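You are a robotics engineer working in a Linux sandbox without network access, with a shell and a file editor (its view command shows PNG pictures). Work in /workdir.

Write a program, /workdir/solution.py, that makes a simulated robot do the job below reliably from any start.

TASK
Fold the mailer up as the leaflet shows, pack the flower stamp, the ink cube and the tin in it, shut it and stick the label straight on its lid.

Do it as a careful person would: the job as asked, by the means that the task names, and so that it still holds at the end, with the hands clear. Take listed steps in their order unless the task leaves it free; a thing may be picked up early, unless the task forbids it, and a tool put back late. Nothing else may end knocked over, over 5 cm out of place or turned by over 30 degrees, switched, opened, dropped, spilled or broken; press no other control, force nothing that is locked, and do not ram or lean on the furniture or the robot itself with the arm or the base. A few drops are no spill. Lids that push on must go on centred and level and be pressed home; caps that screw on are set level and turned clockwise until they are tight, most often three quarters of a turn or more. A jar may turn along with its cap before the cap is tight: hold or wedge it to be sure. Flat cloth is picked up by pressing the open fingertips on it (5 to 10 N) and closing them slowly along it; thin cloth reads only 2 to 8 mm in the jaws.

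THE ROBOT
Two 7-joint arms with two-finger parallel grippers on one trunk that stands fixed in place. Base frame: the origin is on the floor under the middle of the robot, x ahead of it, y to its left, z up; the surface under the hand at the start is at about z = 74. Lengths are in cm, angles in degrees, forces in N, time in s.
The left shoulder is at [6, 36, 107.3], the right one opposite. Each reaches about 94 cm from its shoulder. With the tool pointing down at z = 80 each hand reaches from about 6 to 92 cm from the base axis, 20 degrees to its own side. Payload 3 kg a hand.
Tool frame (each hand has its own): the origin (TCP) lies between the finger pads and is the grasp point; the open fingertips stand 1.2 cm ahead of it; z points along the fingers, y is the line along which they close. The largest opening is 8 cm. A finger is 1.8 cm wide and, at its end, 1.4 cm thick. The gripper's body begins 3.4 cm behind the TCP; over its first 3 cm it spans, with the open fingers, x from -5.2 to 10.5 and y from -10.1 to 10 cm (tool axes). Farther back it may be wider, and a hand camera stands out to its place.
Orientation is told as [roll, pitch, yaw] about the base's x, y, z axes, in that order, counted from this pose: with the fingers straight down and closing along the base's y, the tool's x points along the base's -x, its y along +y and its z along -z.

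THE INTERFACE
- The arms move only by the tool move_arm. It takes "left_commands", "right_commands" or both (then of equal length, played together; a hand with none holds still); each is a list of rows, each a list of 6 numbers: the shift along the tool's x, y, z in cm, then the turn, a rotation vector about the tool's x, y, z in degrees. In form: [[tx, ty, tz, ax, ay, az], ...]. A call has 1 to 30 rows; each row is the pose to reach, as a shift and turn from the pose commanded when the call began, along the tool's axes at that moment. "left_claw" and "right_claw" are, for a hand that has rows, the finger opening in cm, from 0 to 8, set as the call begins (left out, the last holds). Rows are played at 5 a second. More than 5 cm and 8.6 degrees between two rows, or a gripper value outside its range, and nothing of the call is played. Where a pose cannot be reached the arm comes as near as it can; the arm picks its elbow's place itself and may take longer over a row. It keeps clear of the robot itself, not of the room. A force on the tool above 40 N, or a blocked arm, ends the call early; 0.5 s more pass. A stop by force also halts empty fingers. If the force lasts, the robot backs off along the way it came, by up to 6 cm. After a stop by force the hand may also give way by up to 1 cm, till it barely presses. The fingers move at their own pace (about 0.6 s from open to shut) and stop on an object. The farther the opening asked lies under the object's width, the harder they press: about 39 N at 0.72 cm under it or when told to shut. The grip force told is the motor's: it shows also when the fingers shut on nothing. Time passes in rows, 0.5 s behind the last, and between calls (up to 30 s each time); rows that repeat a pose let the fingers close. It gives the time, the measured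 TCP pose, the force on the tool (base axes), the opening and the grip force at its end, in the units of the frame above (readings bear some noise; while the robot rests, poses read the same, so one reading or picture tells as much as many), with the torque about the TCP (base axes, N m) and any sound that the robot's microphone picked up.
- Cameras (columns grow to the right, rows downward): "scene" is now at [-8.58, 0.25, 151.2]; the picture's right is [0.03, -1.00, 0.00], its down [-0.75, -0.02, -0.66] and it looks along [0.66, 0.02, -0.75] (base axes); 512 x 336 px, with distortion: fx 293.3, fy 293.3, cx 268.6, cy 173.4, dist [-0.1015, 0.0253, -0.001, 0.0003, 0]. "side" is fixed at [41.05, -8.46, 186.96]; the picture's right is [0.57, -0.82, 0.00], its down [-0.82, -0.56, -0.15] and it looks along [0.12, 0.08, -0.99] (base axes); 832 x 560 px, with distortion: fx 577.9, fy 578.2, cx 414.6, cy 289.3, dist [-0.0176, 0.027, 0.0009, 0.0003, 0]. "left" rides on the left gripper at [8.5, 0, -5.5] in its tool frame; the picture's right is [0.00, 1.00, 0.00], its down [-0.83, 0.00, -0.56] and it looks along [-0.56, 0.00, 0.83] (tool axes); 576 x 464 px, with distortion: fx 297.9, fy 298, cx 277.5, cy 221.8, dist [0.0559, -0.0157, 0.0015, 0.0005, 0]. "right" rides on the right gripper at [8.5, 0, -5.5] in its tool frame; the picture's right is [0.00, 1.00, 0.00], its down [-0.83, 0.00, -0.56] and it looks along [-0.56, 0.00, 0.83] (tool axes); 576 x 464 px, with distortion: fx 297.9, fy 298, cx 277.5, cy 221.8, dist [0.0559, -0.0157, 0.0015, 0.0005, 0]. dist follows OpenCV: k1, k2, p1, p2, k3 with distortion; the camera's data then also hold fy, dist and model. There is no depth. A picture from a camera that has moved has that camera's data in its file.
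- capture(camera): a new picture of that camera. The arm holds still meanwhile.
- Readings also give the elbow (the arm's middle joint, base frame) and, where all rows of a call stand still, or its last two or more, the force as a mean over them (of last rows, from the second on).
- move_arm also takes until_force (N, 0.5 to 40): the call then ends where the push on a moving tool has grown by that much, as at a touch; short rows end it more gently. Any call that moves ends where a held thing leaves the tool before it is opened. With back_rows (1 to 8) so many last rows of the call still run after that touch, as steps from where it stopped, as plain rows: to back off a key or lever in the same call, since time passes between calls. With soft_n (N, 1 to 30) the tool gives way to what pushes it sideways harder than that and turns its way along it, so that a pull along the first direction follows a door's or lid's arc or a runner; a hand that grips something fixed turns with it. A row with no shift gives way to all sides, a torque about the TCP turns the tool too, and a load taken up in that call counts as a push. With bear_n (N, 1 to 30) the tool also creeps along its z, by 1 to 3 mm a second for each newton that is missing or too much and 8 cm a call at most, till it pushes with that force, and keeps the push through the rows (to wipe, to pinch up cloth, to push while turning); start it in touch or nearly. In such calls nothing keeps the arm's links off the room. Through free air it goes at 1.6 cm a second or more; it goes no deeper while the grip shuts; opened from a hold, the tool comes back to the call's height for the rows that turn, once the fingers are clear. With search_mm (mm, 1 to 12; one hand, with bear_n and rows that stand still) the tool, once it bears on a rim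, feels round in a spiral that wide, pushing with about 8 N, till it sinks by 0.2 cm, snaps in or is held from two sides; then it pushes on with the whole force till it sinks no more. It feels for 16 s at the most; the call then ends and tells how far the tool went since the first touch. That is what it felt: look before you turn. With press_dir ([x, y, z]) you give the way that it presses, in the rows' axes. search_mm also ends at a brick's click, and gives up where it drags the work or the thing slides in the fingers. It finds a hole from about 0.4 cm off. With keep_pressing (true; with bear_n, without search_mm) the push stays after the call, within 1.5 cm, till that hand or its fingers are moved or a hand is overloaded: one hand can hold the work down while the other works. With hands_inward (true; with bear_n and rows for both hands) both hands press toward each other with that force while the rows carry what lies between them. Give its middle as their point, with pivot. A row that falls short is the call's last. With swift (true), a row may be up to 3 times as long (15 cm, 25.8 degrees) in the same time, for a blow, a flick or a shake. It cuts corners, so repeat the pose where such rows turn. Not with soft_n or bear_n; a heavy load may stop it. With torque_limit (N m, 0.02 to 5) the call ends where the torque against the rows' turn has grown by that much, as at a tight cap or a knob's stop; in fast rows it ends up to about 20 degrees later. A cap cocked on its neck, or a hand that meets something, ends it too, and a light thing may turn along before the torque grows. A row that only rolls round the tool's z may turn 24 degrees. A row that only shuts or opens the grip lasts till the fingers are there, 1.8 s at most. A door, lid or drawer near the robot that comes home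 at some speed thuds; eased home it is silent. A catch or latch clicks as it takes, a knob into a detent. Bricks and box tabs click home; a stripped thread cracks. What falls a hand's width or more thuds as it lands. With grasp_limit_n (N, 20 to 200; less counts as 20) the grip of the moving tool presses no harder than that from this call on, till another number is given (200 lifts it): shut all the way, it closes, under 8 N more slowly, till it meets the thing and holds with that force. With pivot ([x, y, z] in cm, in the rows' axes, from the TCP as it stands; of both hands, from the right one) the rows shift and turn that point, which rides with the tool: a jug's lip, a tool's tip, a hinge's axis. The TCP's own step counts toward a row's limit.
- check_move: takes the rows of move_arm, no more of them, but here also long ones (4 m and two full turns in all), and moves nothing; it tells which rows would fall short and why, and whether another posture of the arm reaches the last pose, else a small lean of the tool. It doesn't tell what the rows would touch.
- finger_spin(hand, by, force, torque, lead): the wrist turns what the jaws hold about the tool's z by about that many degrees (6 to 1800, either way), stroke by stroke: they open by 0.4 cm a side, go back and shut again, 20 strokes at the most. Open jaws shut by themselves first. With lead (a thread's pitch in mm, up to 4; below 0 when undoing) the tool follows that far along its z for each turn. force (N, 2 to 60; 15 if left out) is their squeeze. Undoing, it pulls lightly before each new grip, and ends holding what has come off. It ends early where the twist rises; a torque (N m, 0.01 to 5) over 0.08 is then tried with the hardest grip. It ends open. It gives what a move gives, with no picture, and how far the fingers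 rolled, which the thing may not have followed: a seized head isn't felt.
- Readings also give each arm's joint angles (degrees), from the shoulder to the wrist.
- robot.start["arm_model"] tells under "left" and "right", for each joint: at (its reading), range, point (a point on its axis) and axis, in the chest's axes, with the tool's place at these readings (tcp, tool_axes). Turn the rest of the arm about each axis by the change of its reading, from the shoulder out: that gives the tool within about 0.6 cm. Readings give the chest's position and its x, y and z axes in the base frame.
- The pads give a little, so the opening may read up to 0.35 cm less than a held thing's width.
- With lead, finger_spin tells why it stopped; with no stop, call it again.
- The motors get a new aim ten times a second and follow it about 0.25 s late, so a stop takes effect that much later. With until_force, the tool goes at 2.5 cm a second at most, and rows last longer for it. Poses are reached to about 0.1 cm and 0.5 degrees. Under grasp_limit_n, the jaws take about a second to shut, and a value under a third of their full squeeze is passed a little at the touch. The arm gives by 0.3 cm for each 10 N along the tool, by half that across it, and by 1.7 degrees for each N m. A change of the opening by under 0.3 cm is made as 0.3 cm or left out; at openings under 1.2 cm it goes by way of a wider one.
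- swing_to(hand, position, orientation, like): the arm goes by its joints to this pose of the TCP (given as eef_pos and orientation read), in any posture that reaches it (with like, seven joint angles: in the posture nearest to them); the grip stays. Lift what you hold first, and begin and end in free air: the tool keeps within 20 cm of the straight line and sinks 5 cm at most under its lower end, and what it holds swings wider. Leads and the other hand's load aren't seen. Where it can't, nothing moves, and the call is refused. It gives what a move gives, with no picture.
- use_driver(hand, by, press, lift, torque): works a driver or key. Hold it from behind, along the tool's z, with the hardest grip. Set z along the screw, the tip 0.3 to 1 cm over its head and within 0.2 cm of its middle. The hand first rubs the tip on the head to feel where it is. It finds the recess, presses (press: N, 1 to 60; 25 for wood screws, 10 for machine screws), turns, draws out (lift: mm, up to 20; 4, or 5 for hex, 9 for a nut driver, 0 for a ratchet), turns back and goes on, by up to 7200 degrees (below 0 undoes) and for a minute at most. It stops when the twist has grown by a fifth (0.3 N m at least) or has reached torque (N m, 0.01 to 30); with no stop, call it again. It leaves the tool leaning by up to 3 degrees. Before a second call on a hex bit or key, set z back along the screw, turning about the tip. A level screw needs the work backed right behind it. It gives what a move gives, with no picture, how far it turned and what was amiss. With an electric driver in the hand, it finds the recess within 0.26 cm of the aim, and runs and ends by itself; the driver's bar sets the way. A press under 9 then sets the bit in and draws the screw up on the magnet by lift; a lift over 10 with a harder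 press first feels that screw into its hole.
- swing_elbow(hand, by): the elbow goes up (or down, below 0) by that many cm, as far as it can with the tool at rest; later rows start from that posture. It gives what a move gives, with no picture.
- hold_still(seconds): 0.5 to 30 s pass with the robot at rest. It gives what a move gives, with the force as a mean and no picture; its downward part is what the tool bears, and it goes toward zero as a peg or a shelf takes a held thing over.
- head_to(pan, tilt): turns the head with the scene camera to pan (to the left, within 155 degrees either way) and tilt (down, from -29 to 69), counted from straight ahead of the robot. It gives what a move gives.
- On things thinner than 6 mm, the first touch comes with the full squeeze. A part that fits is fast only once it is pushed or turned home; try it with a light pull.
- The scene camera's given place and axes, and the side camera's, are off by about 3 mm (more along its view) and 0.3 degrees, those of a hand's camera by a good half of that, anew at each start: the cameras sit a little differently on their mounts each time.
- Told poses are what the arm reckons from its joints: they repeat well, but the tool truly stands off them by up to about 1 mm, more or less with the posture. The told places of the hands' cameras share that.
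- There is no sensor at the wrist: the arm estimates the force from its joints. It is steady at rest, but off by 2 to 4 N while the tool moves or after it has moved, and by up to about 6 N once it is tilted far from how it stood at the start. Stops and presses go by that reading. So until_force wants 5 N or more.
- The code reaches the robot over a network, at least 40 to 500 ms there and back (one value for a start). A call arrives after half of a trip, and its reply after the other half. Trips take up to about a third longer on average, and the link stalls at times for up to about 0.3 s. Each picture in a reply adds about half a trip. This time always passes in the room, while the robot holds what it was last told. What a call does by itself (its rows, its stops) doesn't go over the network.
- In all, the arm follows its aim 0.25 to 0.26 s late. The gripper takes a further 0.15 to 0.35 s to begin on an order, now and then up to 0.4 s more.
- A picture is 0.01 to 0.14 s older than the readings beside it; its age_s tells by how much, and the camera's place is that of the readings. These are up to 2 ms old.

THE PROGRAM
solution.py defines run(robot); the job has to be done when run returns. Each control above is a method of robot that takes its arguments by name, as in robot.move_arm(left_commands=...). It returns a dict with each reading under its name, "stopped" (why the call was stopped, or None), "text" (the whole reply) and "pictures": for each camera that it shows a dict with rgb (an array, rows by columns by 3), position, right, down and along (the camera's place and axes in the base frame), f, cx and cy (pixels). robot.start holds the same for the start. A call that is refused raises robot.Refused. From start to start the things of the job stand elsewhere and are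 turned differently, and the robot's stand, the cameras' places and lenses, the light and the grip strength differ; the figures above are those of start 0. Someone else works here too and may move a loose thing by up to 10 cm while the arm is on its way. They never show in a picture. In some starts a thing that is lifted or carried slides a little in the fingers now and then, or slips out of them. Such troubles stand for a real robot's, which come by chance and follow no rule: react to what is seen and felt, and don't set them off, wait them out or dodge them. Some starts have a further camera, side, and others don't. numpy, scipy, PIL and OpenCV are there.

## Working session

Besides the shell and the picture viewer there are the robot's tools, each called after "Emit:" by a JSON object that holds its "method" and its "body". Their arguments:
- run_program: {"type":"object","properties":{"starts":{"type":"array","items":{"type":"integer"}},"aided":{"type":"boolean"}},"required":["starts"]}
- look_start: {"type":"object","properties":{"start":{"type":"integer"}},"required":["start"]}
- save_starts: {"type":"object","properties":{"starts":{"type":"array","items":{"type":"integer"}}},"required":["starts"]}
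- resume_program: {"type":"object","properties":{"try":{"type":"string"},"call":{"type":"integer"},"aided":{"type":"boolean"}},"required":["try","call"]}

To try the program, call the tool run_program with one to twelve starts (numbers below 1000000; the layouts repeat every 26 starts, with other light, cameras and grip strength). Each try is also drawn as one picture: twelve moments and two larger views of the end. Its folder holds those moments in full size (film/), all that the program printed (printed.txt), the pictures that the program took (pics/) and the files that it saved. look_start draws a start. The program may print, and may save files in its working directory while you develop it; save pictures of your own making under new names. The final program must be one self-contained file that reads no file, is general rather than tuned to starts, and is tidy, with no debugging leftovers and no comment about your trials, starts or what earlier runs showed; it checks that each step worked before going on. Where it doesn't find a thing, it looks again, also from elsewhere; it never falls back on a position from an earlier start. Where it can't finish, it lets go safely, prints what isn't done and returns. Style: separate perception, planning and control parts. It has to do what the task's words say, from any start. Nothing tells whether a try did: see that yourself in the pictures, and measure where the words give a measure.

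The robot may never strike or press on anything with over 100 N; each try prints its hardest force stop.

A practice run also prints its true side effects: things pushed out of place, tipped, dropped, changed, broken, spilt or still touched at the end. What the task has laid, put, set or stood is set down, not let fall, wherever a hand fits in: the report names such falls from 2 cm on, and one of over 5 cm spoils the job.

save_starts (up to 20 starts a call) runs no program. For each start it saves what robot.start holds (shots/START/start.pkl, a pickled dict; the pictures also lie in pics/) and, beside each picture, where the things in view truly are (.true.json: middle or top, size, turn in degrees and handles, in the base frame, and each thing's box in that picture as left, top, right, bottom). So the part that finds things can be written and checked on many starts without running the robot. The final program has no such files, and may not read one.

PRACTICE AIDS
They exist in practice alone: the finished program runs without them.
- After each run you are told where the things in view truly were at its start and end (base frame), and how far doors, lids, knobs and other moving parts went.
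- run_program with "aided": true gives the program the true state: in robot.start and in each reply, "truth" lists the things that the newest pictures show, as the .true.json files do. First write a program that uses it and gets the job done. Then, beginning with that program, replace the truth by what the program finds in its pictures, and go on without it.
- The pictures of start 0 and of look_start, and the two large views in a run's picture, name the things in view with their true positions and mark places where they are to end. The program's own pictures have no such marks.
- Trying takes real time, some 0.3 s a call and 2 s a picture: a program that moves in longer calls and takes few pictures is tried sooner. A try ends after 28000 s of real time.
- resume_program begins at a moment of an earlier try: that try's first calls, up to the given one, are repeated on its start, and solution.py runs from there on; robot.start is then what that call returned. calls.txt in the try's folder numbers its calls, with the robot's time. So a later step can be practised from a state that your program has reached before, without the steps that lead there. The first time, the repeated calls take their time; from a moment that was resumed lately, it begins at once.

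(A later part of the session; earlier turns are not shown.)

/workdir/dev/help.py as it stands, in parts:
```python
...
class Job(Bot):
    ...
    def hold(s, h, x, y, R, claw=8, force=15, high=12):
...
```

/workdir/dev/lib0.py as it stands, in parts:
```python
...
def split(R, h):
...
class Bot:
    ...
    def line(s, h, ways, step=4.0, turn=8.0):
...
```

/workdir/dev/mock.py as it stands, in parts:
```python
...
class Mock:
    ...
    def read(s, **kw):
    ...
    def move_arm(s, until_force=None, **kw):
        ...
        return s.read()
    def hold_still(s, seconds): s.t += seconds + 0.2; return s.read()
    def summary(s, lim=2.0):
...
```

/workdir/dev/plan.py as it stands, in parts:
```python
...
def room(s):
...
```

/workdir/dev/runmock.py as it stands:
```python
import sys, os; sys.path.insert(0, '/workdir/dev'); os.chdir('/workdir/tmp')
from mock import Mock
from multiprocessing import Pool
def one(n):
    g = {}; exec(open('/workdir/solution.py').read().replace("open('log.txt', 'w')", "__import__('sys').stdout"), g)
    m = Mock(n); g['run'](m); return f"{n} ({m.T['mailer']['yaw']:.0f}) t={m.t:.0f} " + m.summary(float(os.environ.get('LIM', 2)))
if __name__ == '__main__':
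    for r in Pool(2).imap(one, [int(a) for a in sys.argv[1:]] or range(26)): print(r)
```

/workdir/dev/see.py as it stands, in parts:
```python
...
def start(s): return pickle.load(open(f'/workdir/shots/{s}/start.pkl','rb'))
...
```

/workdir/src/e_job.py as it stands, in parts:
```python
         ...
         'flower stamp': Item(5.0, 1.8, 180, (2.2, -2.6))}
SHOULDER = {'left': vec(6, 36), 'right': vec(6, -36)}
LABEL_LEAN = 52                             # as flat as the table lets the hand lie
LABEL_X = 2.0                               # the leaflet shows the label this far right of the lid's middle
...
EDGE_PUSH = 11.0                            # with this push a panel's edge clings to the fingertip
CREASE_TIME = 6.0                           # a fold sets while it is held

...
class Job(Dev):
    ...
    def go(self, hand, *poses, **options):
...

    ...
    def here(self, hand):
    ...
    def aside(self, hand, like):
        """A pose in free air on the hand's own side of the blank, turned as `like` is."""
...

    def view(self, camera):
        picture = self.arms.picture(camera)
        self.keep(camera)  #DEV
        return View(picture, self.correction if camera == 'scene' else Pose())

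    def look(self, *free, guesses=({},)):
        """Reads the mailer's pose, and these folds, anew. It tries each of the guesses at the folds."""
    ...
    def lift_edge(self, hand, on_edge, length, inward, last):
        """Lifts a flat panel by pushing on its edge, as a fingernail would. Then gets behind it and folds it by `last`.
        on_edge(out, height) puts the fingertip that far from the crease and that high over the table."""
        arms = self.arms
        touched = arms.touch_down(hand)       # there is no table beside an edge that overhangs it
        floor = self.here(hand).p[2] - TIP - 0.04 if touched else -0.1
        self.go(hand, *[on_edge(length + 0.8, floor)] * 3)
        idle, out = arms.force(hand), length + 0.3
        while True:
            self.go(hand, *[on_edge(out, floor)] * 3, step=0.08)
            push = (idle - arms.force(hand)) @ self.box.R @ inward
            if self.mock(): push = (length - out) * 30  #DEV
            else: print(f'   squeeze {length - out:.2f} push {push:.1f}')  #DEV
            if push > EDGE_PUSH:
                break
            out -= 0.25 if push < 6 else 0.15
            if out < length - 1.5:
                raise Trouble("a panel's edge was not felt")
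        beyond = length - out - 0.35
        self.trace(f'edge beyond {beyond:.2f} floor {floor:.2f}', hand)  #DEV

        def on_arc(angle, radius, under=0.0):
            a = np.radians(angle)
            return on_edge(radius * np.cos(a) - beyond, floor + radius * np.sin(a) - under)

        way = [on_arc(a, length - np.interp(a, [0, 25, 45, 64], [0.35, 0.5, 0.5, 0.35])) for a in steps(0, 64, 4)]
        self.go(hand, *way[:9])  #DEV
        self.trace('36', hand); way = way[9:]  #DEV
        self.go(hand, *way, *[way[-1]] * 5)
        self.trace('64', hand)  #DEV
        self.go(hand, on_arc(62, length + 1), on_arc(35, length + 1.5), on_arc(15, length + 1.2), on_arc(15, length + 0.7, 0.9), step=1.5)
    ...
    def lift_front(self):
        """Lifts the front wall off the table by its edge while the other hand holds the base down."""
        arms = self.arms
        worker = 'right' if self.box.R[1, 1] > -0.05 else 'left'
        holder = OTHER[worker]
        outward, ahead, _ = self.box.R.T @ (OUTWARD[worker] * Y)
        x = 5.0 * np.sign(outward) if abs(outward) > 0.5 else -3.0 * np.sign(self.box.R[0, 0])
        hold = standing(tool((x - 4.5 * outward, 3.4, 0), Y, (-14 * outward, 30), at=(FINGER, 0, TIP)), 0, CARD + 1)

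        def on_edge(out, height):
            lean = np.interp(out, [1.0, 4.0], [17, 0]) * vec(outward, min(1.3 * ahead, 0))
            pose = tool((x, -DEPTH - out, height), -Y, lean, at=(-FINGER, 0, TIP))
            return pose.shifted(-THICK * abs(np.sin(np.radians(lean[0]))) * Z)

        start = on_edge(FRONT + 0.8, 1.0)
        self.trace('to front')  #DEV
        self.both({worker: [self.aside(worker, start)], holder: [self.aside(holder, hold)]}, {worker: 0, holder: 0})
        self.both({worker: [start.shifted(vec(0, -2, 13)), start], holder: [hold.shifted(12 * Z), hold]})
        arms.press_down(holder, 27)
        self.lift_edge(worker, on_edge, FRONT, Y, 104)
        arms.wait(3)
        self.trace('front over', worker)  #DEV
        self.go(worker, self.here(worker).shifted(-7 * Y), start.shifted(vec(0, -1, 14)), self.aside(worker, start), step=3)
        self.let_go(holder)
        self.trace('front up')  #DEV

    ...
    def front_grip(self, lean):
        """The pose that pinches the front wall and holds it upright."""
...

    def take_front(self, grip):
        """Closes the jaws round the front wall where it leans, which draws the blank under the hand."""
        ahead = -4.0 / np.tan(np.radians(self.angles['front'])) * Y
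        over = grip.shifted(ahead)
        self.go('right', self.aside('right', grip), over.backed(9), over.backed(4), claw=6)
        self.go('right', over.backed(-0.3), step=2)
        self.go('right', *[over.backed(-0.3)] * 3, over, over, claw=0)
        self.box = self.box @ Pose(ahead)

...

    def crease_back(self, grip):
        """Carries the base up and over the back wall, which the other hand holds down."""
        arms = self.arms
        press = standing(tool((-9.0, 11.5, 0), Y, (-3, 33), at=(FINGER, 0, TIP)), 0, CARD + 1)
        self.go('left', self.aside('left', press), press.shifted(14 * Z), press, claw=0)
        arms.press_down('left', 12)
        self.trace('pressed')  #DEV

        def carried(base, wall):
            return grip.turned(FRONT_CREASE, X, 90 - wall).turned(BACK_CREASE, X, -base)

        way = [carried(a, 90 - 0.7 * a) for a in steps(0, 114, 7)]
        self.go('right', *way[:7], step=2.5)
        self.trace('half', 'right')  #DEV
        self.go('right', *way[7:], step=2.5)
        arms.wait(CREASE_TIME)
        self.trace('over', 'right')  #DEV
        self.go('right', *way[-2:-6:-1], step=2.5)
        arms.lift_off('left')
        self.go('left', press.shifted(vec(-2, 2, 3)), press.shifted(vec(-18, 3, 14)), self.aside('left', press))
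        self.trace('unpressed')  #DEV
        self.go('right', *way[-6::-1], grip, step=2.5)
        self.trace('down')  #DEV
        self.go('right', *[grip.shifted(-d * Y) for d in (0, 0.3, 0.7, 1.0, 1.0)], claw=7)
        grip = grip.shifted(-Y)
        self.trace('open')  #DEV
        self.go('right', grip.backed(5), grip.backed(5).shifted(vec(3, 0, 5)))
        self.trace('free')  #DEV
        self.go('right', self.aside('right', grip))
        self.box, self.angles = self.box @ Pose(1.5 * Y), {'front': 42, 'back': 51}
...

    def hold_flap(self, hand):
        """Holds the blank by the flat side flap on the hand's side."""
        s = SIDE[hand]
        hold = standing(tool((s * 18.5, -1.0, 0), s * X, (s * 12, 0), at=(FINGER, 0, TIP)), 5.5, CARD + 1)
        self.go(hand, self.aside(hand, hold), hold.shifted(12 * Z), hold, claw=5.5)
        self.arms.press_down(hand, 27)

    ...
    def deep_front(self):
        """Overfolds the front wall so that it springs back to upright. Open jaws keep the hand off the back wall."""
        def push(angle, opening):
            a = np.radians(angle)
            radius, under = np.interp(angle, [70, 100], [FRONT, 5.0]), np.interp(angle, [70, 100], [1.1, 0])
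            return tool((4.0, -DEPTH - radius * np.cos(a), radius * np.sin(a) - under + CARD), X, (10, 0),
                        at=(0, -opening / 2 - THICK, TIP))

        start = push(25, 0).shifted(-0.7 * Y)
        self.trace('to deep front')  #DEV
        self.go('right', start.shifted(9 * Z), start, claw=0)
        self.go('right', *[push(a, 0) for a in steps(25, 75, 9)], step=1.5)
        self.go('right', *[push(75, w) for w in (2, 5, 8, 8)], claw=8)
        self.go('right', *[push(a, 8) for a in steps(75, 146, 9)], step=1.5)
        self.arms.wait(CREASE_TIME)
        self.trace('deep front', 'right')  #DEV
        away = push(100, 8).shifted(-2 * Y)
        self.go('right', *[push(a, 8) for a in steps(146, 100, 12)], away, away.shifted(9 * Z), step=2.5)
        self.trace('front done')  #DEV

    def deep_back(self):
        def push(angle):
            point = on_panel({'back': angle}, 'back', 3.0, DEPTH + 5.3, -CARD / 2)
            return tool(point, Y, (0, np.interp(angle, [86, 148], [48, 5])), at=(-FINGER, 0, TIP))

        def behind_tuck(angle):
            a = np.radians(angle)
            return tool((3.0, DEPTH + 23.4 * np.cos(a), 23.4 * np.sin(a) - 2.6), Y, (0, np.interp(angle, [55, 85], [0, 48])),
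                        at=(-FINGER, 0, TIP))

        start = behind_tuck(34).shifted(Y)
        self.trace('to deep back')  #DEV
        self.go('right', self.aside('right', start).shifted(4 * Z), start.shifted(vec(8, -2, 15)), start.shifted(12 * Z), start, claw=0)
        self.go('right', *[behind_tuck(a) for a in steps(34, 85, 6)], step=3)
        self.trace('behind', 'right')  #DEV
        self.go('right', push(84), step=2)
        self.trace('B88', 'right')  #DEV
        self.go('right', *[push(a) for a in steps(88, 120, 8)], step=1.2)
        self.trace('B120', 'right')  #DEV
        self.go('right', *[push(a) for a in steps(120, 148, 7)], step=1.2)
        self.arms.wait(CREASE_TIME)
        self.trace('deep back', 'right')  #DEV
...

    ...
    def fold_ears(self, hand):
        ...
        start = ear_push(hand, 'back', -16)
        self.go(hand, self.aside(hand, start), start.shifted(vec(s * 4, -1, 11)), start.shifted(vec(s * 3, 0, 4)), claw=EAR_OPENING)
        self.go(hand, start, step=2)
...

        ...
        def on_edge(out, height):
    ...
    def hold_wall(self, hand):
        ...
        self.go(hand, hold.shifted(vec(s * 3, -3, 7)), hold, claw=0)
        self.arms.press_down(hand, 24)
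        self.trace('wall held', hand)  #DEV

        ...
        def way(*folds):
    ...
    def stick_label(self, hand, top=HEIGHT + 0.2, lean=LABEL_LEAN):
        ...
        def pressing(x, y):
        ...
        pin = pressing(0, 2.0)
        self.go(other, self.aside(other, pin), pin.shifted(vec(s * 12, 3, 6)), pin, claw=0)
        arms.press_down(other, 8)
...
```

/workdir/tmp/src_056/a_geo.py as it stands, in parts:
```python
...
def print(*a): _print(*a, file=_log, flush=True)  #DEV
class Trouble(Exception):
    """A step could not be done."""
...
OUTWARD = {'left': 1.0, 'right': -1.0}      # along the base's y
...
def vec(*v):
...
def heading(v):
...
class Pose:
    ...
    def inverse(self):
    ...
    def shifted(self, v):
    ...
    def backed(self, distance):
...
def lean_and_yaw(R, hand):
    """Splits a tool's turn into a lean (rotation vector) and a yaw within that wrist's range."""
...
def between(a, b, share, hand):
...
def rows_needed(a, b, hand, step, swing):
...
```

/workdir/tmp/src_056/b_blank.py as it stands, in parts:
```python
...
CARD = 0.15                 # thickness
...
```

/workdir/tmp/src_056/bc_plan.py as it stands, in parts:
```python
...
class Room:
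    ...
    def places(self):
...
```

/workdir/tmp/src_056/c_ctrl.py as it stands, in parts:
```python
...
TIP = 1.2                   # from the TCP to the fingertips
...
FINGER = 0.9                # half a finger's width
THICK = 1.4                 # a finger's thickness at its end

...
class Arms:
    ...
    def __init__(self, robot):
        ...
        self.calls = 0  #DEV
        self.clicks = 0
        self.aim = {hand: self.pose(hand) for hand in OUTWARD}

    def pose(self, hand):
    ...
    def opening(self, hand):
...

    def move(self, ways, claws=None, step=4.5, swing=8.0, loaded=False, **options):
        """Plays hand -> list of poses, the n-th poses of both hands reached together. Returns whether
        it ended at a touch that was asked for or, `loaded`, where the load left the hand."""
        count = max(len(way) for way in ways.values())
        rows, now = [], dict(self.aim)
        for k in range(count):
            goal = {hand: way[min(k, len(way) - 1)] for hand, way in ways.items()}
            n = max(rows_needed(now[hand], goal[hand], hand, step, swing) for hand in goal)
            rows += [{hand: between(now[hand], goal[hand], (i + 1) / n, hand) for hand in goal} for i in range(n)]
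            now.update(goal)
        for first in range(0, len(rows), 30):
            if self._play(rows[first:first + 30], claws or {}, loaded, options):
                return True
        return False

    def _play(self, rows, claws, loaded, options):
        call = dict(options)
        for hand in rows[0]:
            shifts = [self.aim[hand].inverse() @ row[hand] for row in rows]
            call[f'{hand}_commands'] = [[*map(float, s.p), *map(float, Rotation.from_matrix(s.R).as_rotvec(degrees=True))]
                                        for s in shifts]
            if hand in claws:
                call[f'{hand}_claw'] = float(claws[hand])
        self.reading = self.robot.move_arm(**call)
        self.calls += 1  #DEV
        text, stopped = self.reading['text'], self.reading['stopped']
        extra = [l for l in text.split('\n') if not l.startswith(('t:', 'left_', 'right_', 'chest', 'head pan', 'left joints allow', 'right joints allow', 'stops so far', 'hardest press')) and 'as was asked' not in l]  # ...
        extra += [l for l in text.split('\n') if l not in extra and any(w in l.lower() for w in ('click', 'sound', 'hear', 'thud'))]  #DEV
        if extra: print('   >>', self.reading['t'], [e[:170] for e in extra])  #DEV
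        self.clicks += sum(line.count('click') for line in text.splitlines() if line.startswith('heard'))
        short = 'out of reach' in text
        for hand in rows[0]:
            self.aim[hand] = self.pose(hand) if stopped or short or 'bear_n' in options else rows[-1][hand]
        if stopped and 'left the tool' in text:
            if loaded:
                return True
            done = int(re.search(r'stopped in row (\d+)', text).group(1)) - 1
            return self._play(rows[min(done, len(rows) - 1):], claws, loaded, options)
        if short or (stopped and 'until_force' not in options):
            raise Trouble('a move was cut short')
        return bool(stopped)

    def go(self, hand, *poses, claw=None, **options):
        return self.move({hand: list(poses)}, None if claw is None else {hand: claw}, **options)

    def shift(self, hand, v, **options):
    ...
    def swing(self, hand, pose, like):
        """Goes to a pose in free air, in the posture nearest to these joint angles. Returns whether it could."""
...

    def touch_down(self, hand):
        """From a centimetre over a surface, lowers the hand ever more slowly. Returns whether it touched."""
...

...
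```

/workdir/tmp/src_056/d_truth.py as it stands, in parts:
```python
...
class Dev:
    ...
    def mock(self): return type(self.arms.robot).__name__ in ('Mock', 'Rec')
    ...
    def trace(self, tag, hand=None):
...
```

View /workdir/runs/056_start6/film.png

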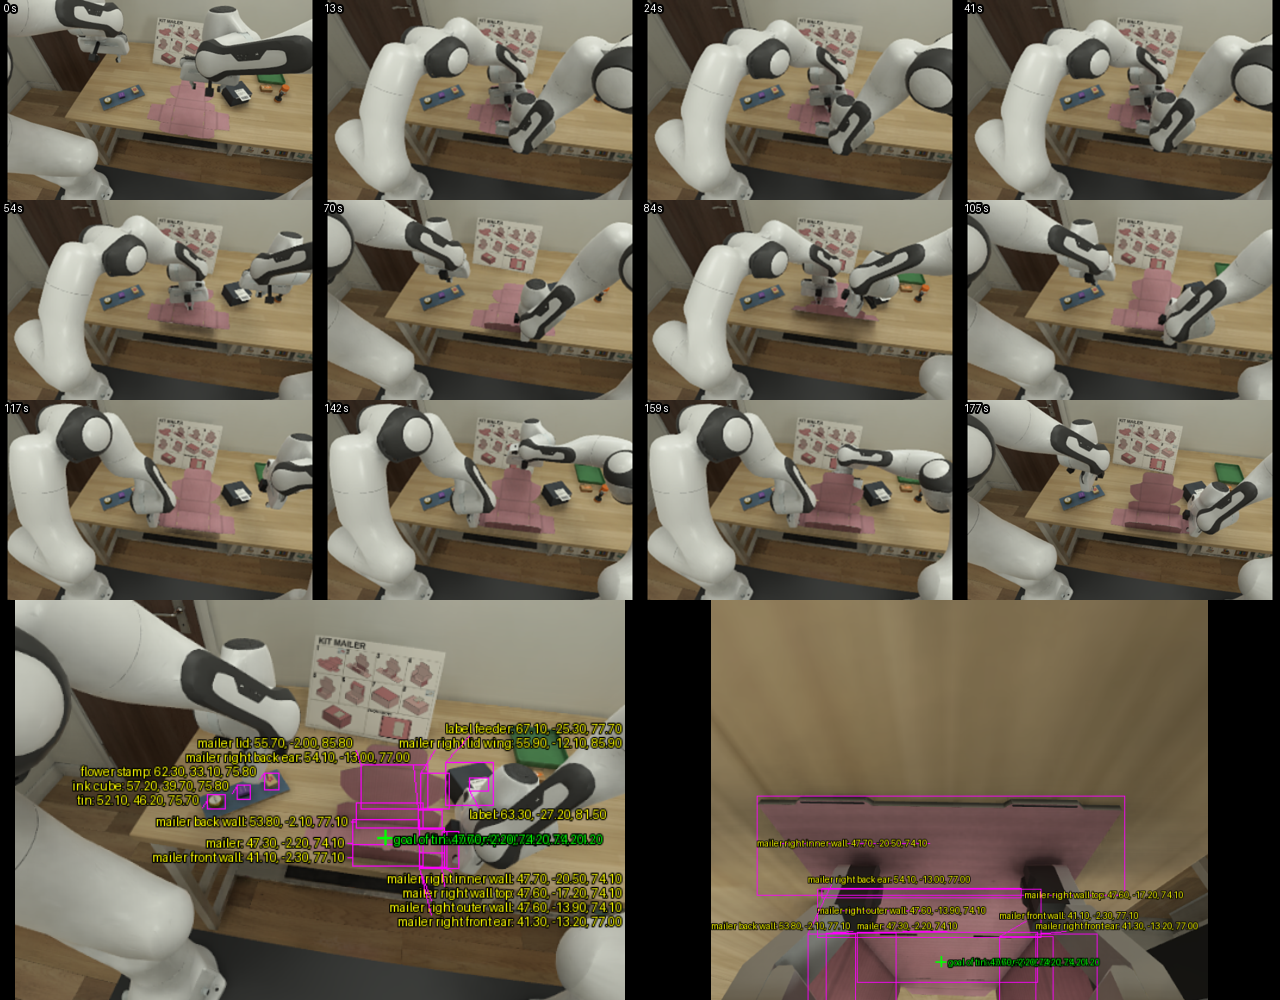

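```bash
cd /workdir && python3 - <<'E'
p='src/c_ctrl.py'; s=open(p).read()
s=s.replace('''        self.clicks = 0
''','''        self.clicks = 0
        self.pressing = {}      # hand -> the force with which it holds the work down
''')
old=s[s.index("    def move(self, ways"):s.index("    def go(self, hand, *poses, claw")]
new='''    def move(self, ways, claws=None, step=4.5, swing=8.0, loaded=False, **options):
        """Plays hand -> list of poses, the n-th poses of both hands reached together. Returns whether
        it ended at a touch that was asked for or, `loaded`, where the load left the hand."""
        count = max(len(way) for way in ways.values())
        goals = [{hand: way[min(k, len(way) - 1)] for hand, way in ways.items()} for k in range(count)]
        rows, jolts = self._rows(goals, step, swing), 0
        for hand in ways:
            self.pressing.pop(hand, None)
        while rows:
            done, stop = self._play(rows[:30], claws or {}, options)
            if stop == 'touch' or (stop == 'lost' and loaded):
                return True
            jolts += stop is not None
            if stop == 'short' or jolts > 2:
                raise Trouble('a move was cut short')
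            if stop == 'jolt':
                for hand, force in list(self.pressing.items()):
                    self.hold_down(hand, force)
            rows = self._rows(rows[done:], min(step, 2.5), swing) if stop else rows[done:]
        return False

    def _rows(self, goals, step, swing):
        rows, now = [], dict(self.aim)
        for goal in goals:
            n = max(rows_needed(now[hand], goal[hand], hand, step, swing) for hand in goal)
            rows += [{hand: between(now[hand], goal[hand], (i + 1) / n, hand) for hand in goal} for i in range(n)]
            now.update(goal)
        return rows

    def _play(self, rows, claws, options):
        """One call. Returns how many rows are done, and what stopped it: 'touch', 'jolt', 'lost', 'short' or None."""
        call = dict(options)
        for hand in rows[0]:
            shifts = [self.aim[hand].inverse() @ row[hand] for row in rows]
            call[f'{hand}_commands'] = [[*map(float, s.p), *map(float, Rotation.from_matrix(s.R).as_rotvec(degrees=True))]
                                        for s in shifts]
            if hand in claws:
                call[f'{hand}_claw'] = float(claws[hand])
        self.reading = self.robot.move_arm(**call)
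        self.calls += 1  #DEV
        text, stopped = self.reading['text'], self.reading['stopped']
        extra = [l for l in text.split('\\n') if not l.startswith(('t:', 'left_', 'right_', 'chest', 'head pan', 'left joints allow', 'right joints allow', 'stops so far', 'hardest press')) and 'as was asked' not in l]  #DEV
        extra += [l for l in text.split('\\n') if l not in extra and any(w in l.lower() for w in ('click', 'sound', 'hear', 'thud'))]  #DEV
        if extra: print('   >>', self.reading['t'], f'c{self.calls}', [e.replace('the force on the tool passed its limit at', '').replace('(the readings are from after the stop)', '').replace('the commanded pose is now the measured one', '')[:170] for e in extra])  #DEV
        self.clicks += sum(line.count('click') for line in text.splitlines() if line.startswith('heard'))
        short = 'out of reach' in text
        for hand in rows[0]:
            self.aim[hand] = self.pose(hand) if stopped or short or 'bear_n' in options else rows[-1][hand]
            e = self.aim[hand].inverse() @ self.pose(hand); a = np.degrees(Rotation.from_matrix(e.R).magnitude())  #DEV
            if (np.linalg.norm(e.p) > 0.3 or a > 1.5) and np.linalg.norm(self.force(hand)) < 6: print(f'   off {hand[0]} c{self.calls}', self.pose(hand).p - self.aim[hand].p, f'{a:.1f}', np.int32(self.reading[hand + '_joint angles']))  #DEV
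        if short or not stopped:
            return len(rows), 'short' if short else None
        row = re.search(r'stopped in row (\\d+)', text)
        done = min(int(row.group(1)) if row else len(rows), len(rows)) - 1
        return done, 'lost' if 'left the tool' in text else 'touch' if 'until_force' in options else 'jolt'

'''
s=s.replace(old,new)
old=s[s.index("    def touch_down"):]
new='''    def straighten(self, hand):
        """In free air with the fingers down, brings an arm that has wound itself up back to its plain posture."""
        pose, joints = self.aim[hand], self.reading[f'{hand}_joint angles']
        if abs(joints[2]) > 25 or abs(joints[4]) > 25:
            toward = -OUTWARD[hand] * heading(pose.p[:2] - SHOULDER[hand])
            self.swing(hand, pose, (toward, -5, 0, 140, 0, 45, toward + OUTWARD[hand] * lean_and_yaw(pose.R, hand)[1]))

    def touch_down(self, hand, depth=1.4):
        """From a centimetre over a surface, lowers the hand ever more slowly. Returns whether it touched."""
        drops = [0.3, 0.5, 0.65, *np.arange(0.75, depth, 0.04)]
        return self.go(hand, *[self.aim[hand].shifted(-drop * Z) for drop in drops], until_force=5)

    def bear(self, hand, force, rows, **options):
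        """Pushes straight down with that force for so many rows."""
        down = [float(v) for v in self.aim[hand].R.T @ -Z]
        self.go(hand, *[self.aim[hand]] * rows, bear_n=force, press_dir=down, **options)

    def hold_down(self, hand, force):
        self.aim[hand] = self.pose(hand)
        self.bear(hand, force, 4, keep_pressing=True)
        self.pressing[hand] = force

    def press_down(self, hand, force):
        """Lowers the fingertips onto what lies a centimetre under them and leaves them pressing."""
        if not self.touch_down(hand, 1.8):
            raise Trouble(f'the {hand} hand felt nothing under it')
        self.hold_down(hand, force)

    def lift_off(self, hand):
        """Ends a press. Under load the arm stood off its aim, so the aim is read anew in free air."""
        self.shift(hand, 3 * Z)
        self.aim[hand] = self.pose(hand)
'''
s=s.replace(old,new)
s=s.replace("THICK = 1.4 ","SHOULDER = {'left': vec(6, 36), 'right': vec(6, -36)}\nTHICK = 1.4 ")
open(p,'w').write(s)

p='src/e_job.py'; s=open(p).read()
s=s.replace("SHOULDER = {'left': vec(6, 36), 'right': vec(6, -36)}\n","")
s=s.replace("CREASE_TIME = 6.0 ","HOLD = 21.0                                 # holds the work down\nCREASE_TIME = 6.0 ")
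s=s.replace("press_down(holder, 27)","press_down(holder, HOLD)").replace("press_down(hand, 27)","press_down(hand, HOLD)").replace("press_down(hand, 24)","press_down(hand, HOLD)")
old=s[s.index("        touched = arms.touch_down(hand) "):s.index("        def on_arc(")]
new='''        touched = arms.touch_down(hand)       # there is no table beside an edge that overhangs it
        floor = self.here(hand).p[2] - TIP if touched else -0.1
        height, out = floor + 0.05, length + 0.5
        self.go(hand, on_edge(length + 0.8, floor + 0.3), on_edge(length + 0.6, floor + 0.1), *[on_edge(out, height)] * 2)
        idle, push = arms.force(hand), 0
        while push < EDGE_PUSH:
            told = (self.box.inverse() @ arms.pose(hand)).p[2] - TIP
            height += np.clip(floor + 0.03 - told, -0.04, 0.04) + (0.03 if (arms.force(hand) - idle)[2] > 4 else 0)
            out -= 0.3 if push < 4 else 0.15
            if out < length - 1.5:
                raise Trouble("a panel's edge was not felt")
            self.go(hand, *[on_edge(out, height)] * 2, step=0.1)
            push = (idle - arms.force(hand)) @ self.box.R @ inward
            if self.mock(): push = (length - out) * 30  #DEV
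            else: print(f'   squeeze {length - out:.2f} h{height - floor:.2f} z{(self.box.inverse() @ arms.pose(hand)).p[2] - TIP - floor:.2f} P{push:.0f} Z{(arms.force(hand) - idle)[2]:.0f}')  #DEV
        beyond, floor = length - out - 0.35, height
        self.trace(f'edge beyond {beyond:.2f} floor {floor:.2f}', hand)  #DEV

'''
s=s.replace(old,new)
old=s[s.index("    def take_front("):s.index("    def crease_back(")]
new='''    def take_front(self, lean):
        """Closes the jaws round the front wall where it leans, which draws the blank under the hand.
        Returns the grip, with the blank lying on the table."""
        grip, ahead = self.front_grip(lean), -3.7 / np.tan(np.radians(self.angles['front'])) * Y
        over = grip.shifted(ahead)
        low, high = over.backed(-0.7), over.shifted(0.7 * Z)
        self.from_aside('right', grip, over.backed(9), over.backed(4), claw=6)
        self.go('right', low, step=2)
        self.go('right', *[low] * 4, over, high, high, high, claw=0)
        self.box = self.box @ Pose(ahead)
        self.trace('pinched', 'right')  #DEV
        if self.arms.opening('right') < CARD / 2:
            raise Trouble('the front wall is not in the jaws')
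        self.arms.touch_down('right', 1.8)
        self.trace('pinched low', 'right')  #DEV
        return Pose((*grip.p[:2], self.here('right').p[2]), grip.R)

    def leave_front(self, grip):
        self.go('right', *[grip.shifted(-d * Y) for d in (0, 0.3, 0.7, 1.0, 1.0)], claw=7)
        clear = grip.shifted(-Y).backed(5)
        self.go('right', clear, clear.shifted(vec(3, 0, 5)), self.aside('right', grip))
        self.box = self.box @ Pose(0.7 * Y)

    def draw_blank(self, grip, goal):
        frames = self.room.way(self.box, goal) if np.linalg.norm(goal.p - self.box.p) > 5 or abs(self.box.yaw - goal.yaw) > 8 else [goal]
        self.arms.go('right', *[frame @ grip.shifted(0.4 * Z) for frame in frames], goal @ grip, step=2.5, swing=6)
        self.box = goal
        self.trace('placed', 'right')  #DEV

    def place_blank(self):
        """Draws the blank to the first work place by its front wall."""
        self.trace('to pinch')  #DEV
        grip = self.take_front(0)
        self.draw_blank(grip, self.room.places()[0])
        self.leave_front(grip)
        self.look('front')

'''
s=s.replace(old,new)
s=s.replace('''    def crease_back(self, grip):
        """Carries the base up and over the back wall, which the other hand holds down."""
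        arms = self.arms
''','''    def crease_back(self):
        """Carries the base up and over the back wall, which the other hand holds down."""
        arms, grip = self.arms, self.take_front(18)
        self.draw_blank(grip, self.room.places()[0])
''')
old=s[s.index("        self.go('right', *way[-6::-1], grip"):s.index("    def hold_flap")]
new='''        self.go('right', *way[-6::-1], grip.shifted(0.5 * Z), step=2.5)
        self.trace('down')  #DEV
        self.leave_front(grip.shifted(0.5 * Z))
        self.angles = {'front': 52, 'back': 50}
        self.look('front', 'back', 'lid')

'''
s=s.replace(old,new)
s=s.replace('''    def view(self, camera):''','''    def from_aside(self, hand, like, *poses, **options):
        """Goes through these poses by way of the hand's place aside, where it turns as `like` is."""
        self.go(hand, self.aside(hand, like), **options)
        self.arms.straighten(hand)
        self.go(hand, *poses, **options)

    def view(self, camera):''')
import re
s=s.replace("self.go('left', self.aside('left', press), press.shifted(14 * Z), press, claw=0)","self.from_aside('left', press, press.shifted(14 * Z), press, claw=0)")
s=s.replace("self.go(hand, self.aside(hand, hold), hold.shifted(12 * Z), hold, claw=5.5)","self.from_aside(hand, hold, hold.shifted(12 * Z), hold, claw=5.5)")
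s=s.replace("self.go('right', start.shifted(9 * Z), start, claw=0)","self.from_aside('right', start, start.shifted(9 * Z), start, claw=0)")
s=s.replace("self.go('right', self.aside('right', start).shifted(4 * Z), start.shifted(vec(8, -2, 15)), start.shifted(12 * Z), start, claw=0)","self.from_aside('right', start, self.aside('right', start).shifted(4 * Z), start.shifted(vec(8, -2, 15)), start.shifted(12 * Z), start, claw=0)")
s=s.replace("self.go(hand, self.aside(hand, start), start.shifted(","self.from_aside(hand, start, start.shifted(")
s=s.replace("self.go(other, self.aside(other, pin), pin","self.from_aside(other, pin, pin")
open(p,'w').write(s)
E
sed -i 's/raise_front place_blank first_half/raise_front place_blank crease_back first_half/' build
./build all && OMP_NUM_THREADS=1 LIM=0.75 python3 dev/runmock.py 0 22 18 13 | grep -v swung
```

```text
0 (-125) t=734 
22 (-118) t=759 
18 (-96) t=767 
13 (-105) t=740 to front:l.j4 0.0; drawn:l.j5 0.0
```

```bash
cd /workdir && python3 - <<'E'
p='src/c_ctrl.py'; s=open(p).read()
old=s[s.index("    def straighten"):s.index("    def touch_down")]
new='''    def straighten(self, hand):
        """In free air with the fingers down, brings an arm that has wound itself up back to its plain posture."""
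        if 12 < abs(self.reading[f'{hand}_joint angles'][4]) < 90:
            before = np.int32(self.reading[hand + '_joint angles'])  #DEV
            self.reading = self.robot.swing_elbow(hand=hand, by=20)
            self.calls += 1; print('   elbow', hand[0], before, np.int32(self.reading[hand + '_joint angles']), self.pose(hand).p - self.aim[hand].p)  #DEV
        pose, joints = self.aim[hand], self.reading[f'{hand}_joint angles']
        if abs(joints[2]) > 60 or abs(joints[4]) > 40:
            toward = -OUTWARD[hand] * heading(pose.p[:2] - SHOULDER[hand])
            self.swing(hand, pose, (toward, -5, 0, 140, 0, 45, toward + OUTWARD[hand] * lean_and_yaw(pose.R, hand)[1]))

'''
s=s.replace(old,new)
open(p,'w').write(s)
p='dev/mock.py'; s=open(p).read()
s=s.replace("    def hold_still(","    def swing_elbow(s, hand, by): return s.read()\n    def hold_still(")
open(p,'w').write(s)
E
./build all && OMP_NUM_THREADS=1 LIM=0.75 python3 dev/runmock.py 0 14 | grep -v swung
```

```text
   elbow r [-100   48  103  145  -54   63  -79] [-100   48  103  145  -54   63  -79] [-0.  0.  0.]
0 (-125) t=734 
14 (-59) t=737 
```

Emit:
{"method": "run_program", "body": {"starts": [0,22,18,14], "aided": true}}

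```text
start 0: the program ran to its end; ended at 611 s after 248 calls; force stops 3, the hardest at 49 N; side effects: kit stamp is still touched; tin was let fall 3 cm into its place; picture: runs/057_start0/film.png
truly, at the start (base frame, cm): mailer middle [57.5, -1.6, 74.1], turned -125.0 degrees; flower stamp middle [47.2, 45.4, 75.8], turned 29.0 degrees; mailer inside top [57.8, -1.8, 74.2], turned -125.0 degrees; ink cube middle [50.6, 37.9, 75.8], turned 19.0 degrees; tin middle [54.1, 30.3, 75.7], turned 25.0 degrees; label middle [63.3, -33.8, 81.5], turned -69.0 degrees; mailer right outer wall middle [50.8, -11.2, 74.1], turned to -0.0 degrees (shut 90.0, open 0.0); mailer right back ear middle [58.5, -15.6, 74.1], turned to 0.0 degrees (shut 90.0, open 0.0); mailer right wall top middle [48.9, -13.9, 74.1], turned to 0.0 degrees (shut 90.0, open 0.0); mailer right inner wall middle [47.1, -16.6, 74.1], turned to 0.0 degrees (shut 90.0, open 0.0); mailer back wall middle [64.9, -6.7, 74.1], turned to -0.0 degrees (shut 90.0, open 0.0); mailer right front ear middle [44.0, -5.6, 74.1], turned to -0.0 degrees (shut 90.0, open 0.0); mailer right lid wing middle [66.5, -20.1, 74.1], turned to 0.0 degrees (shut 90.0, open 0.0); project board middle [50.6, 37.9, 74.4], turned 25.0 degrees; mailer front wall middle [50.2, 3.5, 74.1], turned to 0.0 degrees (shut 90.0, open 0.0); mailer lid middle [72.1, -11.7, 74.1], turned to 0.0 degrees (shut 90.0, open 0.0)
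truly, at the end (base frame, cm): mailer middle [43.5, -8.0, 74.1], turned -91.0 degrees; flower stamp middle [43.9, 1.2, 81.3], turned 91.0 degrees; mailer inside top [43.9, -8.0, 74.2], turned -91.0 degrees; ink cube middle [44.1, 7.3, 74.9], turned 90.0 degrees; tin middle [48.3, 4.0, 74.8], turned 66.0 degrees; label middle [63.3, -33.8, 81.5], turned -69.0 degrees; mailer left wall top middle [43.7, 0.3, 80.3], turned to 94.9 degrees (shut 90.0, open 0.0); mailer left outer wall middle [43.7, 0.5, 77.2], turned to 90.4 degrees (shut 90.0, open 0.0); mailer left inner wall middle [43.7, 0.0, 77.2], turned to 84.4 degrees (shut 90.0, open 0.0); mailer left front ear middle [40.4, 0.4, 77.1], turned to 90.0 degrees (shut 90.0, open 0.0); mailer left back ear middle [47.0, 0.2, 77.0], turned to 90.0 degrees (shut 90.0, open 0.0); mailer left lid wing middle [49.7, 1.9, 86.2], turned to -1.1 degrees (shut 90.0, open 0.0); mailer front wall middle [37.6, -7.9, 77.2], turned to 89.4 degrees (shut 90.0, open 0.0); mailer lid middle [49.5, -8.2, 86.0], turned to -0.4 degrees (shut 90.0, open 0.0); mailer right lid wing middle [49.3, -18.3, 86.2], turned to -1.0 degrees (shut 90.0, open 0.0); mailer back wall middle [49.4, -8.2, 77.2], turned to 89.8 degrees (shut 90.0, open 0.0)
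truly, parts that move: mailer right outer wall turns from 90 (shut) to 0 (open) degrees: -0 at the start, -2.8 to 90.5 on the way, 89.6 at the end; mailer right back ear turns from 90 (shut) to 0 (open) degrees: 0 at the start, -12.5 to 156.8 on the way, 89.5 at the end; mailer right wall top turns from 90 (shut) to 0 (open) degrees: 0 at the start, -2.8 to 90.6 on the way, 89.4 at the end; mailer right inner wall turns from 90 (shut) to 0 (open) degrees: 0 at the start, 0 to 142.2 on the way, 89.9 at the end; mailer back wall turns from 90 (shut) to 0 (open) degrees: -0 at the start, -0 to 146.6 on the way, 89.8 at the end; mailer right front ear turns from 90 (shut) to 0 (open) degrees: -0 at the start, -9 to 157.1 on the way, 89.5 at the end; mailer right lid wing turns from 90 (shut) to 0 (open) degrees: 0 at the start, -1.3 to 0.4 on the way, -1 at the end; mailer front wall turns from 90 (shut) to 0 (open) degrees: 0 at the start, 0 to 145.3 on the way, 89.4 at the end

start 22: the program ran to its end; ended at 290 s after 124 calls; force stops 0; side effects: kit box right inner is still touched; picture: runs/057_start22/film.png
truly, at the start (base frame, cm): mailer middle [56.2, -0.7, 74.1], turned -118.0 degrees; flower stamp middle [47.9, 22.8, 75.9], turned 90.0 degrees; mailer inside top [56.6, -0.9, 74.2], turned -118.0 degrees; ink cube middle [56.2, 22.2, 75.9], turned 80.0 degrees; tin middle [64.5, 21.6, 76.0], turned 86.0 degrees; label middle [72.1, -39.9, 81.5], turned -57.0 degrees; project board middle [56.2, 22.2, 74.6], turned 86.0 degrees; mailer left inner wall middle [64.8, 15.5, 74.1], turned to 0.0 degrees (shut 90.0, open 0.0); mailer left front ear middle [53.6, 13.1, 74.1], turned to -0.0 degrees (shut 90.0, open 0.0); mailer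 left wall top middle [63.3, 12.6, 74.1], turned to 0.0 degrees (shut 90.0, open 0.0); mailer right back ear middle [58.9, -14.5, 74.1], turned to -0.0 degrees (shut 90.0, open 0.0); mailer left outer wall middle [61.7, 9.7, 74.1], turned to -0.1 degrees (shut 90.0, open 0.0); mailer right inner wall middle [47.7, -16.9, 74.1], turned to 0.0 degrees (shut 90.0, open 0.0); mailer right lid wing middle [67.4, -18.0, 74.1], turned to -0.0 degrees (shut 90.0, open 0.0); mailer right wall top middle [49.2, -14.0, 74.1], turned to 0.0 degrees (shut 90.0, open 0.0); mailer right outer wall middle [50.8, -11.0, 74.1], turned to -0.0 degrees (shut 90.0, open 0.0)
truly, at the end (base frame, cm): mailer middle [51.3, -6.3, 74.1], turned -86.0 degrees; flower stamp middle [46.2, 25.5, 75.8], turned 67.0 degrees; mailer inside top [51.7, -6.3, 74.2], turned -86.0 degrees; ink cube middle [53.6, 21.8, 75.8], turned 57.0 degrees; tin middle [61.0, 18.1, 75.7], turned 63.0 degrees; label middle [72.1, -39.9, 81.5], turned -57.0 degrees; mailer right inner wall middle [52.7, -24.6, 74.1], turned to 0.6 degrees (shut 90.0, open 0.0); mailer right wall top middle [52.4, -21.3, 74.1], turned to -0.6 degrees (shut 90.0, open 0.0); mailer left inner wall middle [50.0, 12.0, 74.1], turned to 0.6 degrees (shut 90.0, open 0.0); mailer right outer wall middle [52.2, -18.0, 74.1], turned to -0.0 degrees (shut 90.0, open 0.0); mailer left wall top middle [50.2, 8.7, 74.1], turned to -0.6 degrees (shut 90.0, open 0.0); project board middle [53.6, 21.8, 74.4], turned 63.0 degrees; mailer right front ear middle [46.0, -17.7, 77.0], turned to -0.8 degrees (shut 90.0, open 0.0); mailer right back ear middle [58.3, -16.8, 77.0], turned to -0.8 degrees (shut 90.0, open 0.0); mailer left outer wall middle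 [50.5, 5.4, 74.1], turned to 0.0 degrees (shut 90.0, open 0.0); mailer left front ear middle [47.2, 1.8, 77.2], turned to 89.7 degrees (shut 90.0, open 0.0)
truly, parts that move: mailer left inner wall turns from 90 (shut) to 0 (open) degrees: 0 at the start, -1.2 to 0.8 on the way, 0.6 at the end; mailer left front ear turns from 90 (shut) to 0 (open) degrees: -0 at the start, -9.4 to 152.7 on the way, 89.7 at the end; mailer left wall top turns from 90 (shut) to 0 (open) degrees: 0 at the start, -0.8 to 0 on the way, -0.6 at the end; mailer right back ear turns from 90 (shut) to 0 (open) degrees: -0 at the start, -11.2 to 0.2 on the way, -0.8 at the end; mailer left outer wall turns from 90 (shut) to 0 (open) degrees: -0.1 at the start, -3.8 to 0.6 on the way, 0 at the end; mailer right inner wall turns from 90 (shut) to 0 (open) degrees: 0 at the start, 0 to 0.6 on the way, 0.6 at the end; mailer right lid wing turns from 90 (shut) to 0 (open) degrees: -0 at the start, -0 to 0.2 on the way, 0.2 at the end; mailer right wall top turns from 90 (shut) to 0 (open) degrees: 0 at the start, -0.6 to 0 on the way, -0.6 at the end

start 18: the program ran to its end; ended at 575 s after 237 calls; force stops 2, the hardest at 40 N; side effects: kit box left roll is still touched; picture: runs/057_start18/film.png
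truly, at the start (base frame, cm): mailer middle [47.8, 5.1, 74.1], turned -96.0 degrees; flower stamp middle [50.2, 29.5, 76.0], turned 127.0 degrees; mailer inside top [48.2, 5.1, 74.2], turned -96.0 degrees; ink cube middle [57.2, 34.0, 75.9], turned 117.0 degrees; tin middle [64.2, 38.5, 75.8], turned 123.0 degrees; label middle [59.1, -28.0, 81.5], turned -71.0 degrees; mailer right lid wing middle [64.6, -6.7, 74.1], turned to -0.0 degrees (shut 90.0, open 0.0); label feeder middle [63.2, -26.6, 77.7], turned -71.0 degrees; mailer right back ear middle [55.4, -6.7, 74.1], turned to -0.0 degrees (shut 90.0, open 0.0); mailer lid middle [65.5, 3.3, 74.1], turned to -0.0 degrees (shut 90.0, open 0.0); mailer tuck flap middle [73.9, 2.4, 74.1], turned to 0.0 degrees (shut 90.0, open 0.0); mailer back wall middle [56.7, 4.2, 74.1], turned to 0.0 degrees (shut 90.0, open 0.0); mailer right wall top middle [46.2, -9.8, 74.1], turned to 0.0 degrees (shut 90.0, open 0.0); mailer right outer wall middle [46.6, -6.5, 74.1], turned to -0.0 degrees (shut 90.0, open 0.0); mailer right inner wall middle [45.9, -13.1, 74.1], turned to 0.0 degrees (shut 90.0, open 0.0); project board middle [57.2, 34.0, 74.6], turned 123.0 degrees
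truly, at the end (base frame, cm): mailer middle [47.2, 11.7, 74.1], turned -89.0 degrees; flower stamp middle [50.5, 33.1, 75.8], turned 128.0 degrees; mailer inside top [47.6, 11.7, 74.2], turned -89.0 degrees; ink cube middle [57.4, 37.7, 75.8], turned 117.0 degrees; tin middle [64.3, 42.2, 75.7], turned 123.0 degrees; label middle [59.1, -28.0, 81.5], turned -71.0 degrees; mailer left wall top middle [47.0, 20.0, 80.3], turned to 88.7 degrees (shut 90.0, open 0.0); mailer left front ear middle [43.7, 19.9, 77.1], turned to 90.6 degrees (shut 90.0, open 0.0); mailer left inner wall middle [47.0, 19.8, 77.3], turned to 91.2 degrees (shut 90.0, open 0.0); mailer left outer wall middle [47.0, 20.2, 77.2], turned to 90.4 degrees (shut 90.0, open 0.0); mailer left back ear middle [50.4, 20.1, 77.2], turned to 90.6 degrees (shut 90.0, open 0.0); mailer front wall middle [41.3, 11.6, 77.2], turned to 88.2 degrees (shut 90.0, open 0.0); mailer right lid wing middle [54.0, 1.7, 86.2], turned to -1.2 degrees (shut 90.0, open 0.0); mailer right inner wall middle [47.6, -6.6, 74.2], turned to 0.5 degrees (shut 90.0, open 0.0); mailer right wall top middle [47.5, -3.3, 74.1], turned to 0.6 degrees (shut 90.0, open 0.0); mailer left lid wing middle [53.5, 21.9, 86.2], turned to 1.2 degrees (shut 90.0, open 0.0)
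truly, parts that move: mailer right lid wing turns from 90 (shut) to 0 (open) degrees: -0 at the start, -1.2 to 0.2 on the way, -1.2 at the end; mailer right back ear turns from 90 (shut) to 0 (open) degrees: -0 at the start, -5.6 to 156.1 on the way, 92.1 at the end; mailer lid turns from 90 (shut) to 0 (open) degrees: -0 at the start, -4.2 to 6.2 on the way, -4.2 at the end; mailer tuck flap turns from 90 (shut) to 0 (open) degrees: 0 at the start, 0 to 0.1 on the way, 0 at the end; mailer back wall turns from 90 (shut) to 0 (open) degrees: 0 at the start, 0 to 142.2 on the way, 87.1 at the end; mailer right wall top turns from 90 (shut) to 0 (open) degrees: 0 at the start, -0.7 to 1.7 on the way, 0.6 at the end; mailer right outer wall turns from 90 (shut) to 0 (open) degrees: -0 at the start, -5.9 to 1.3 on the way, -0 at the end; mailer right inner wall turns from 90 (shut) to 0 (open) degrees: 0 at the start, 0 to 2.6 on the way, 0.5 at the end

start 14: the program ran to its end; ended at 440 s after 192 calls; force stops 0; side effects: kit box left roll is still touched; picture: runs/057_start14/film.png
truly, at the start (base frame, cm): mailer middle [44.8, -5.2, 74.1], turned -59.0 degrees; flower stamp middle [39.2, 26.6, 75.8], turned 114.0 degrees; mailer inside top [45.1, -5.0, 74.2], turned -59.0 degrees; ink cube middle [47.0, 29.4, 75.8], turned 104.0 degrees; tin middle [54.8, 32.3, 75.7], turned 110.0 degrees; label middle [51.3, -36.6, 81.5], turned -110.0 degrees; project board middle [47.0, 29.4, 74.4], turned 110.0 degrees; mailer right wall top middle [52.5, -18.1, 74.1], turned to 0.0 degrees (shut 90.0, open 0.0); mailer right inner wall middle [54.2, -20.9, 74.1], turned to 0.0 degrees (shut 90.0, open 0.0); mailer right outer wall middle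 [50.8, -15.3, 74.1], turned to -0.0 degrees (shut 90.0, open 0.0); mailer right back ear middle [58.0, -10.1, 74.1], turned to 0.0 degrees (shut 90.0, open 0.0); mailer right front ear middle [42.9, -19.1, 74.1], turned to -0.0 degrees (shut 90.0, open 0.0); label feeder middle [55.4, -38.1, 77.7], turned -110.0 degrees; mailer left lid wing middle [54.9, 12.7, 74.1], turned to 0.0 degrees (shut 90.0, open 0.0); mailer back wall middle [52.5, -0.6, 74.1], turned to -0.0 degrees (shut 90.0, open 0.0); mailer right lid wing middle [65.4, -4.6, 74.1], turned to 0.0 degrees (shut 90.0, open 0.0)
truly, at the end (base frame, cm): mailer middle [46.0, 4.5, 74.1], turned -90.0 degrees; flower stamp middle [39.2, 26.6, 75.8], turned 114.0 degrees; mailer inside top [46.4, 4.5, 74.2], turned -90.0 degrees; ink cube middle [47.0, 29.4, 75.8], turned 104.0 degrees; tin middle [54.8, 32.3, 75.7], turned 110.0 degrees; label middle [51.4, -36.6, 81.5], turned -110.0 degrees; mailer left wall top middle [46.0, 12.8, 80.3], turned to 87.2 degrees (shut 90.0, open 0.0); mailer left front ear middle [42.6, 12.8, 77.1], turned to 90.1 degrees (shut 90.0, open 0.0); mailer left inner wall middle [46.0, 12.5, 77.3], turned to 92.2 degrees (shut 90.0, open 0.0); mailer left outer wall middle [46.0, 13.0, 77.2], turned to 90.4 degrees (shut 90.0, open 0.0); mailer left back ear middle [49.4, 12.8, 77.2], turned to 90.2 degrees (shut 90.0, open 0.0); mailer front wall middle [40.1, 4.5, 77.2], turned to 88.4 degrees (shut 90.0, open 0.0); mailer right lid wing middle [52.7, -5.6, 86.2], turned to -1.3 degrees (shut 90.0, open 0.0); mailer right inner wall middle [46.1, -13.8, 74.2], turned to 0.7 degrees (shut 90.0, open 0.0); mailer right wall top middle [46.1, -10.5, 74.1], turned to 0.7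 degrees (shut 90.0, open 0.0); mailer left lid wing middle [52.5, 14.6, 86.2], turned to 1.2 degrees (shut 90.0, open 0.0)
truly, parts that move: mailer right wall top turns from 90 (shut) to 0 (open) degrees: 0 at the start, -0.7 to 1.2 on the way, 0.7 at the end; mailer right inner wall turns from 90 (shut) to 0 (open) degrees: 0 at the start, 0 to 1.7 on the way, 0.7 at the end; mailer right outer wall turns from 90 (shut) to 0 (open) degrees: -0 at the start, -3.2 to 1.8 on the way, -0 at the end; mailer right back ear turns from 90 (shut) to 0 (open) degrees: 0 at the start, -10.7 to 157.9 on the way, 92.6 at the end; mailer right front ear turns from 90 (shut) to 0 (open) degrees: -0 at the start, -8 to 160.4 on the way, 94.4 at the end; mailer left lid wing turns from 90 (shut) to 0 (open) degrees: 0 at the start, 0 to 2.5 on the way, 1.2 at the end; mailer back wall turns from 90 (shut) to 0 (open) degrees: -0 at the start, -0 to 145.7 on the way, 87.1 at the end; mailer right lid wing turns from 90 (shut) to 0 (open) degrees: 0 at the start, -1.3 to 0.2 on the way, -1.3 at the end
```

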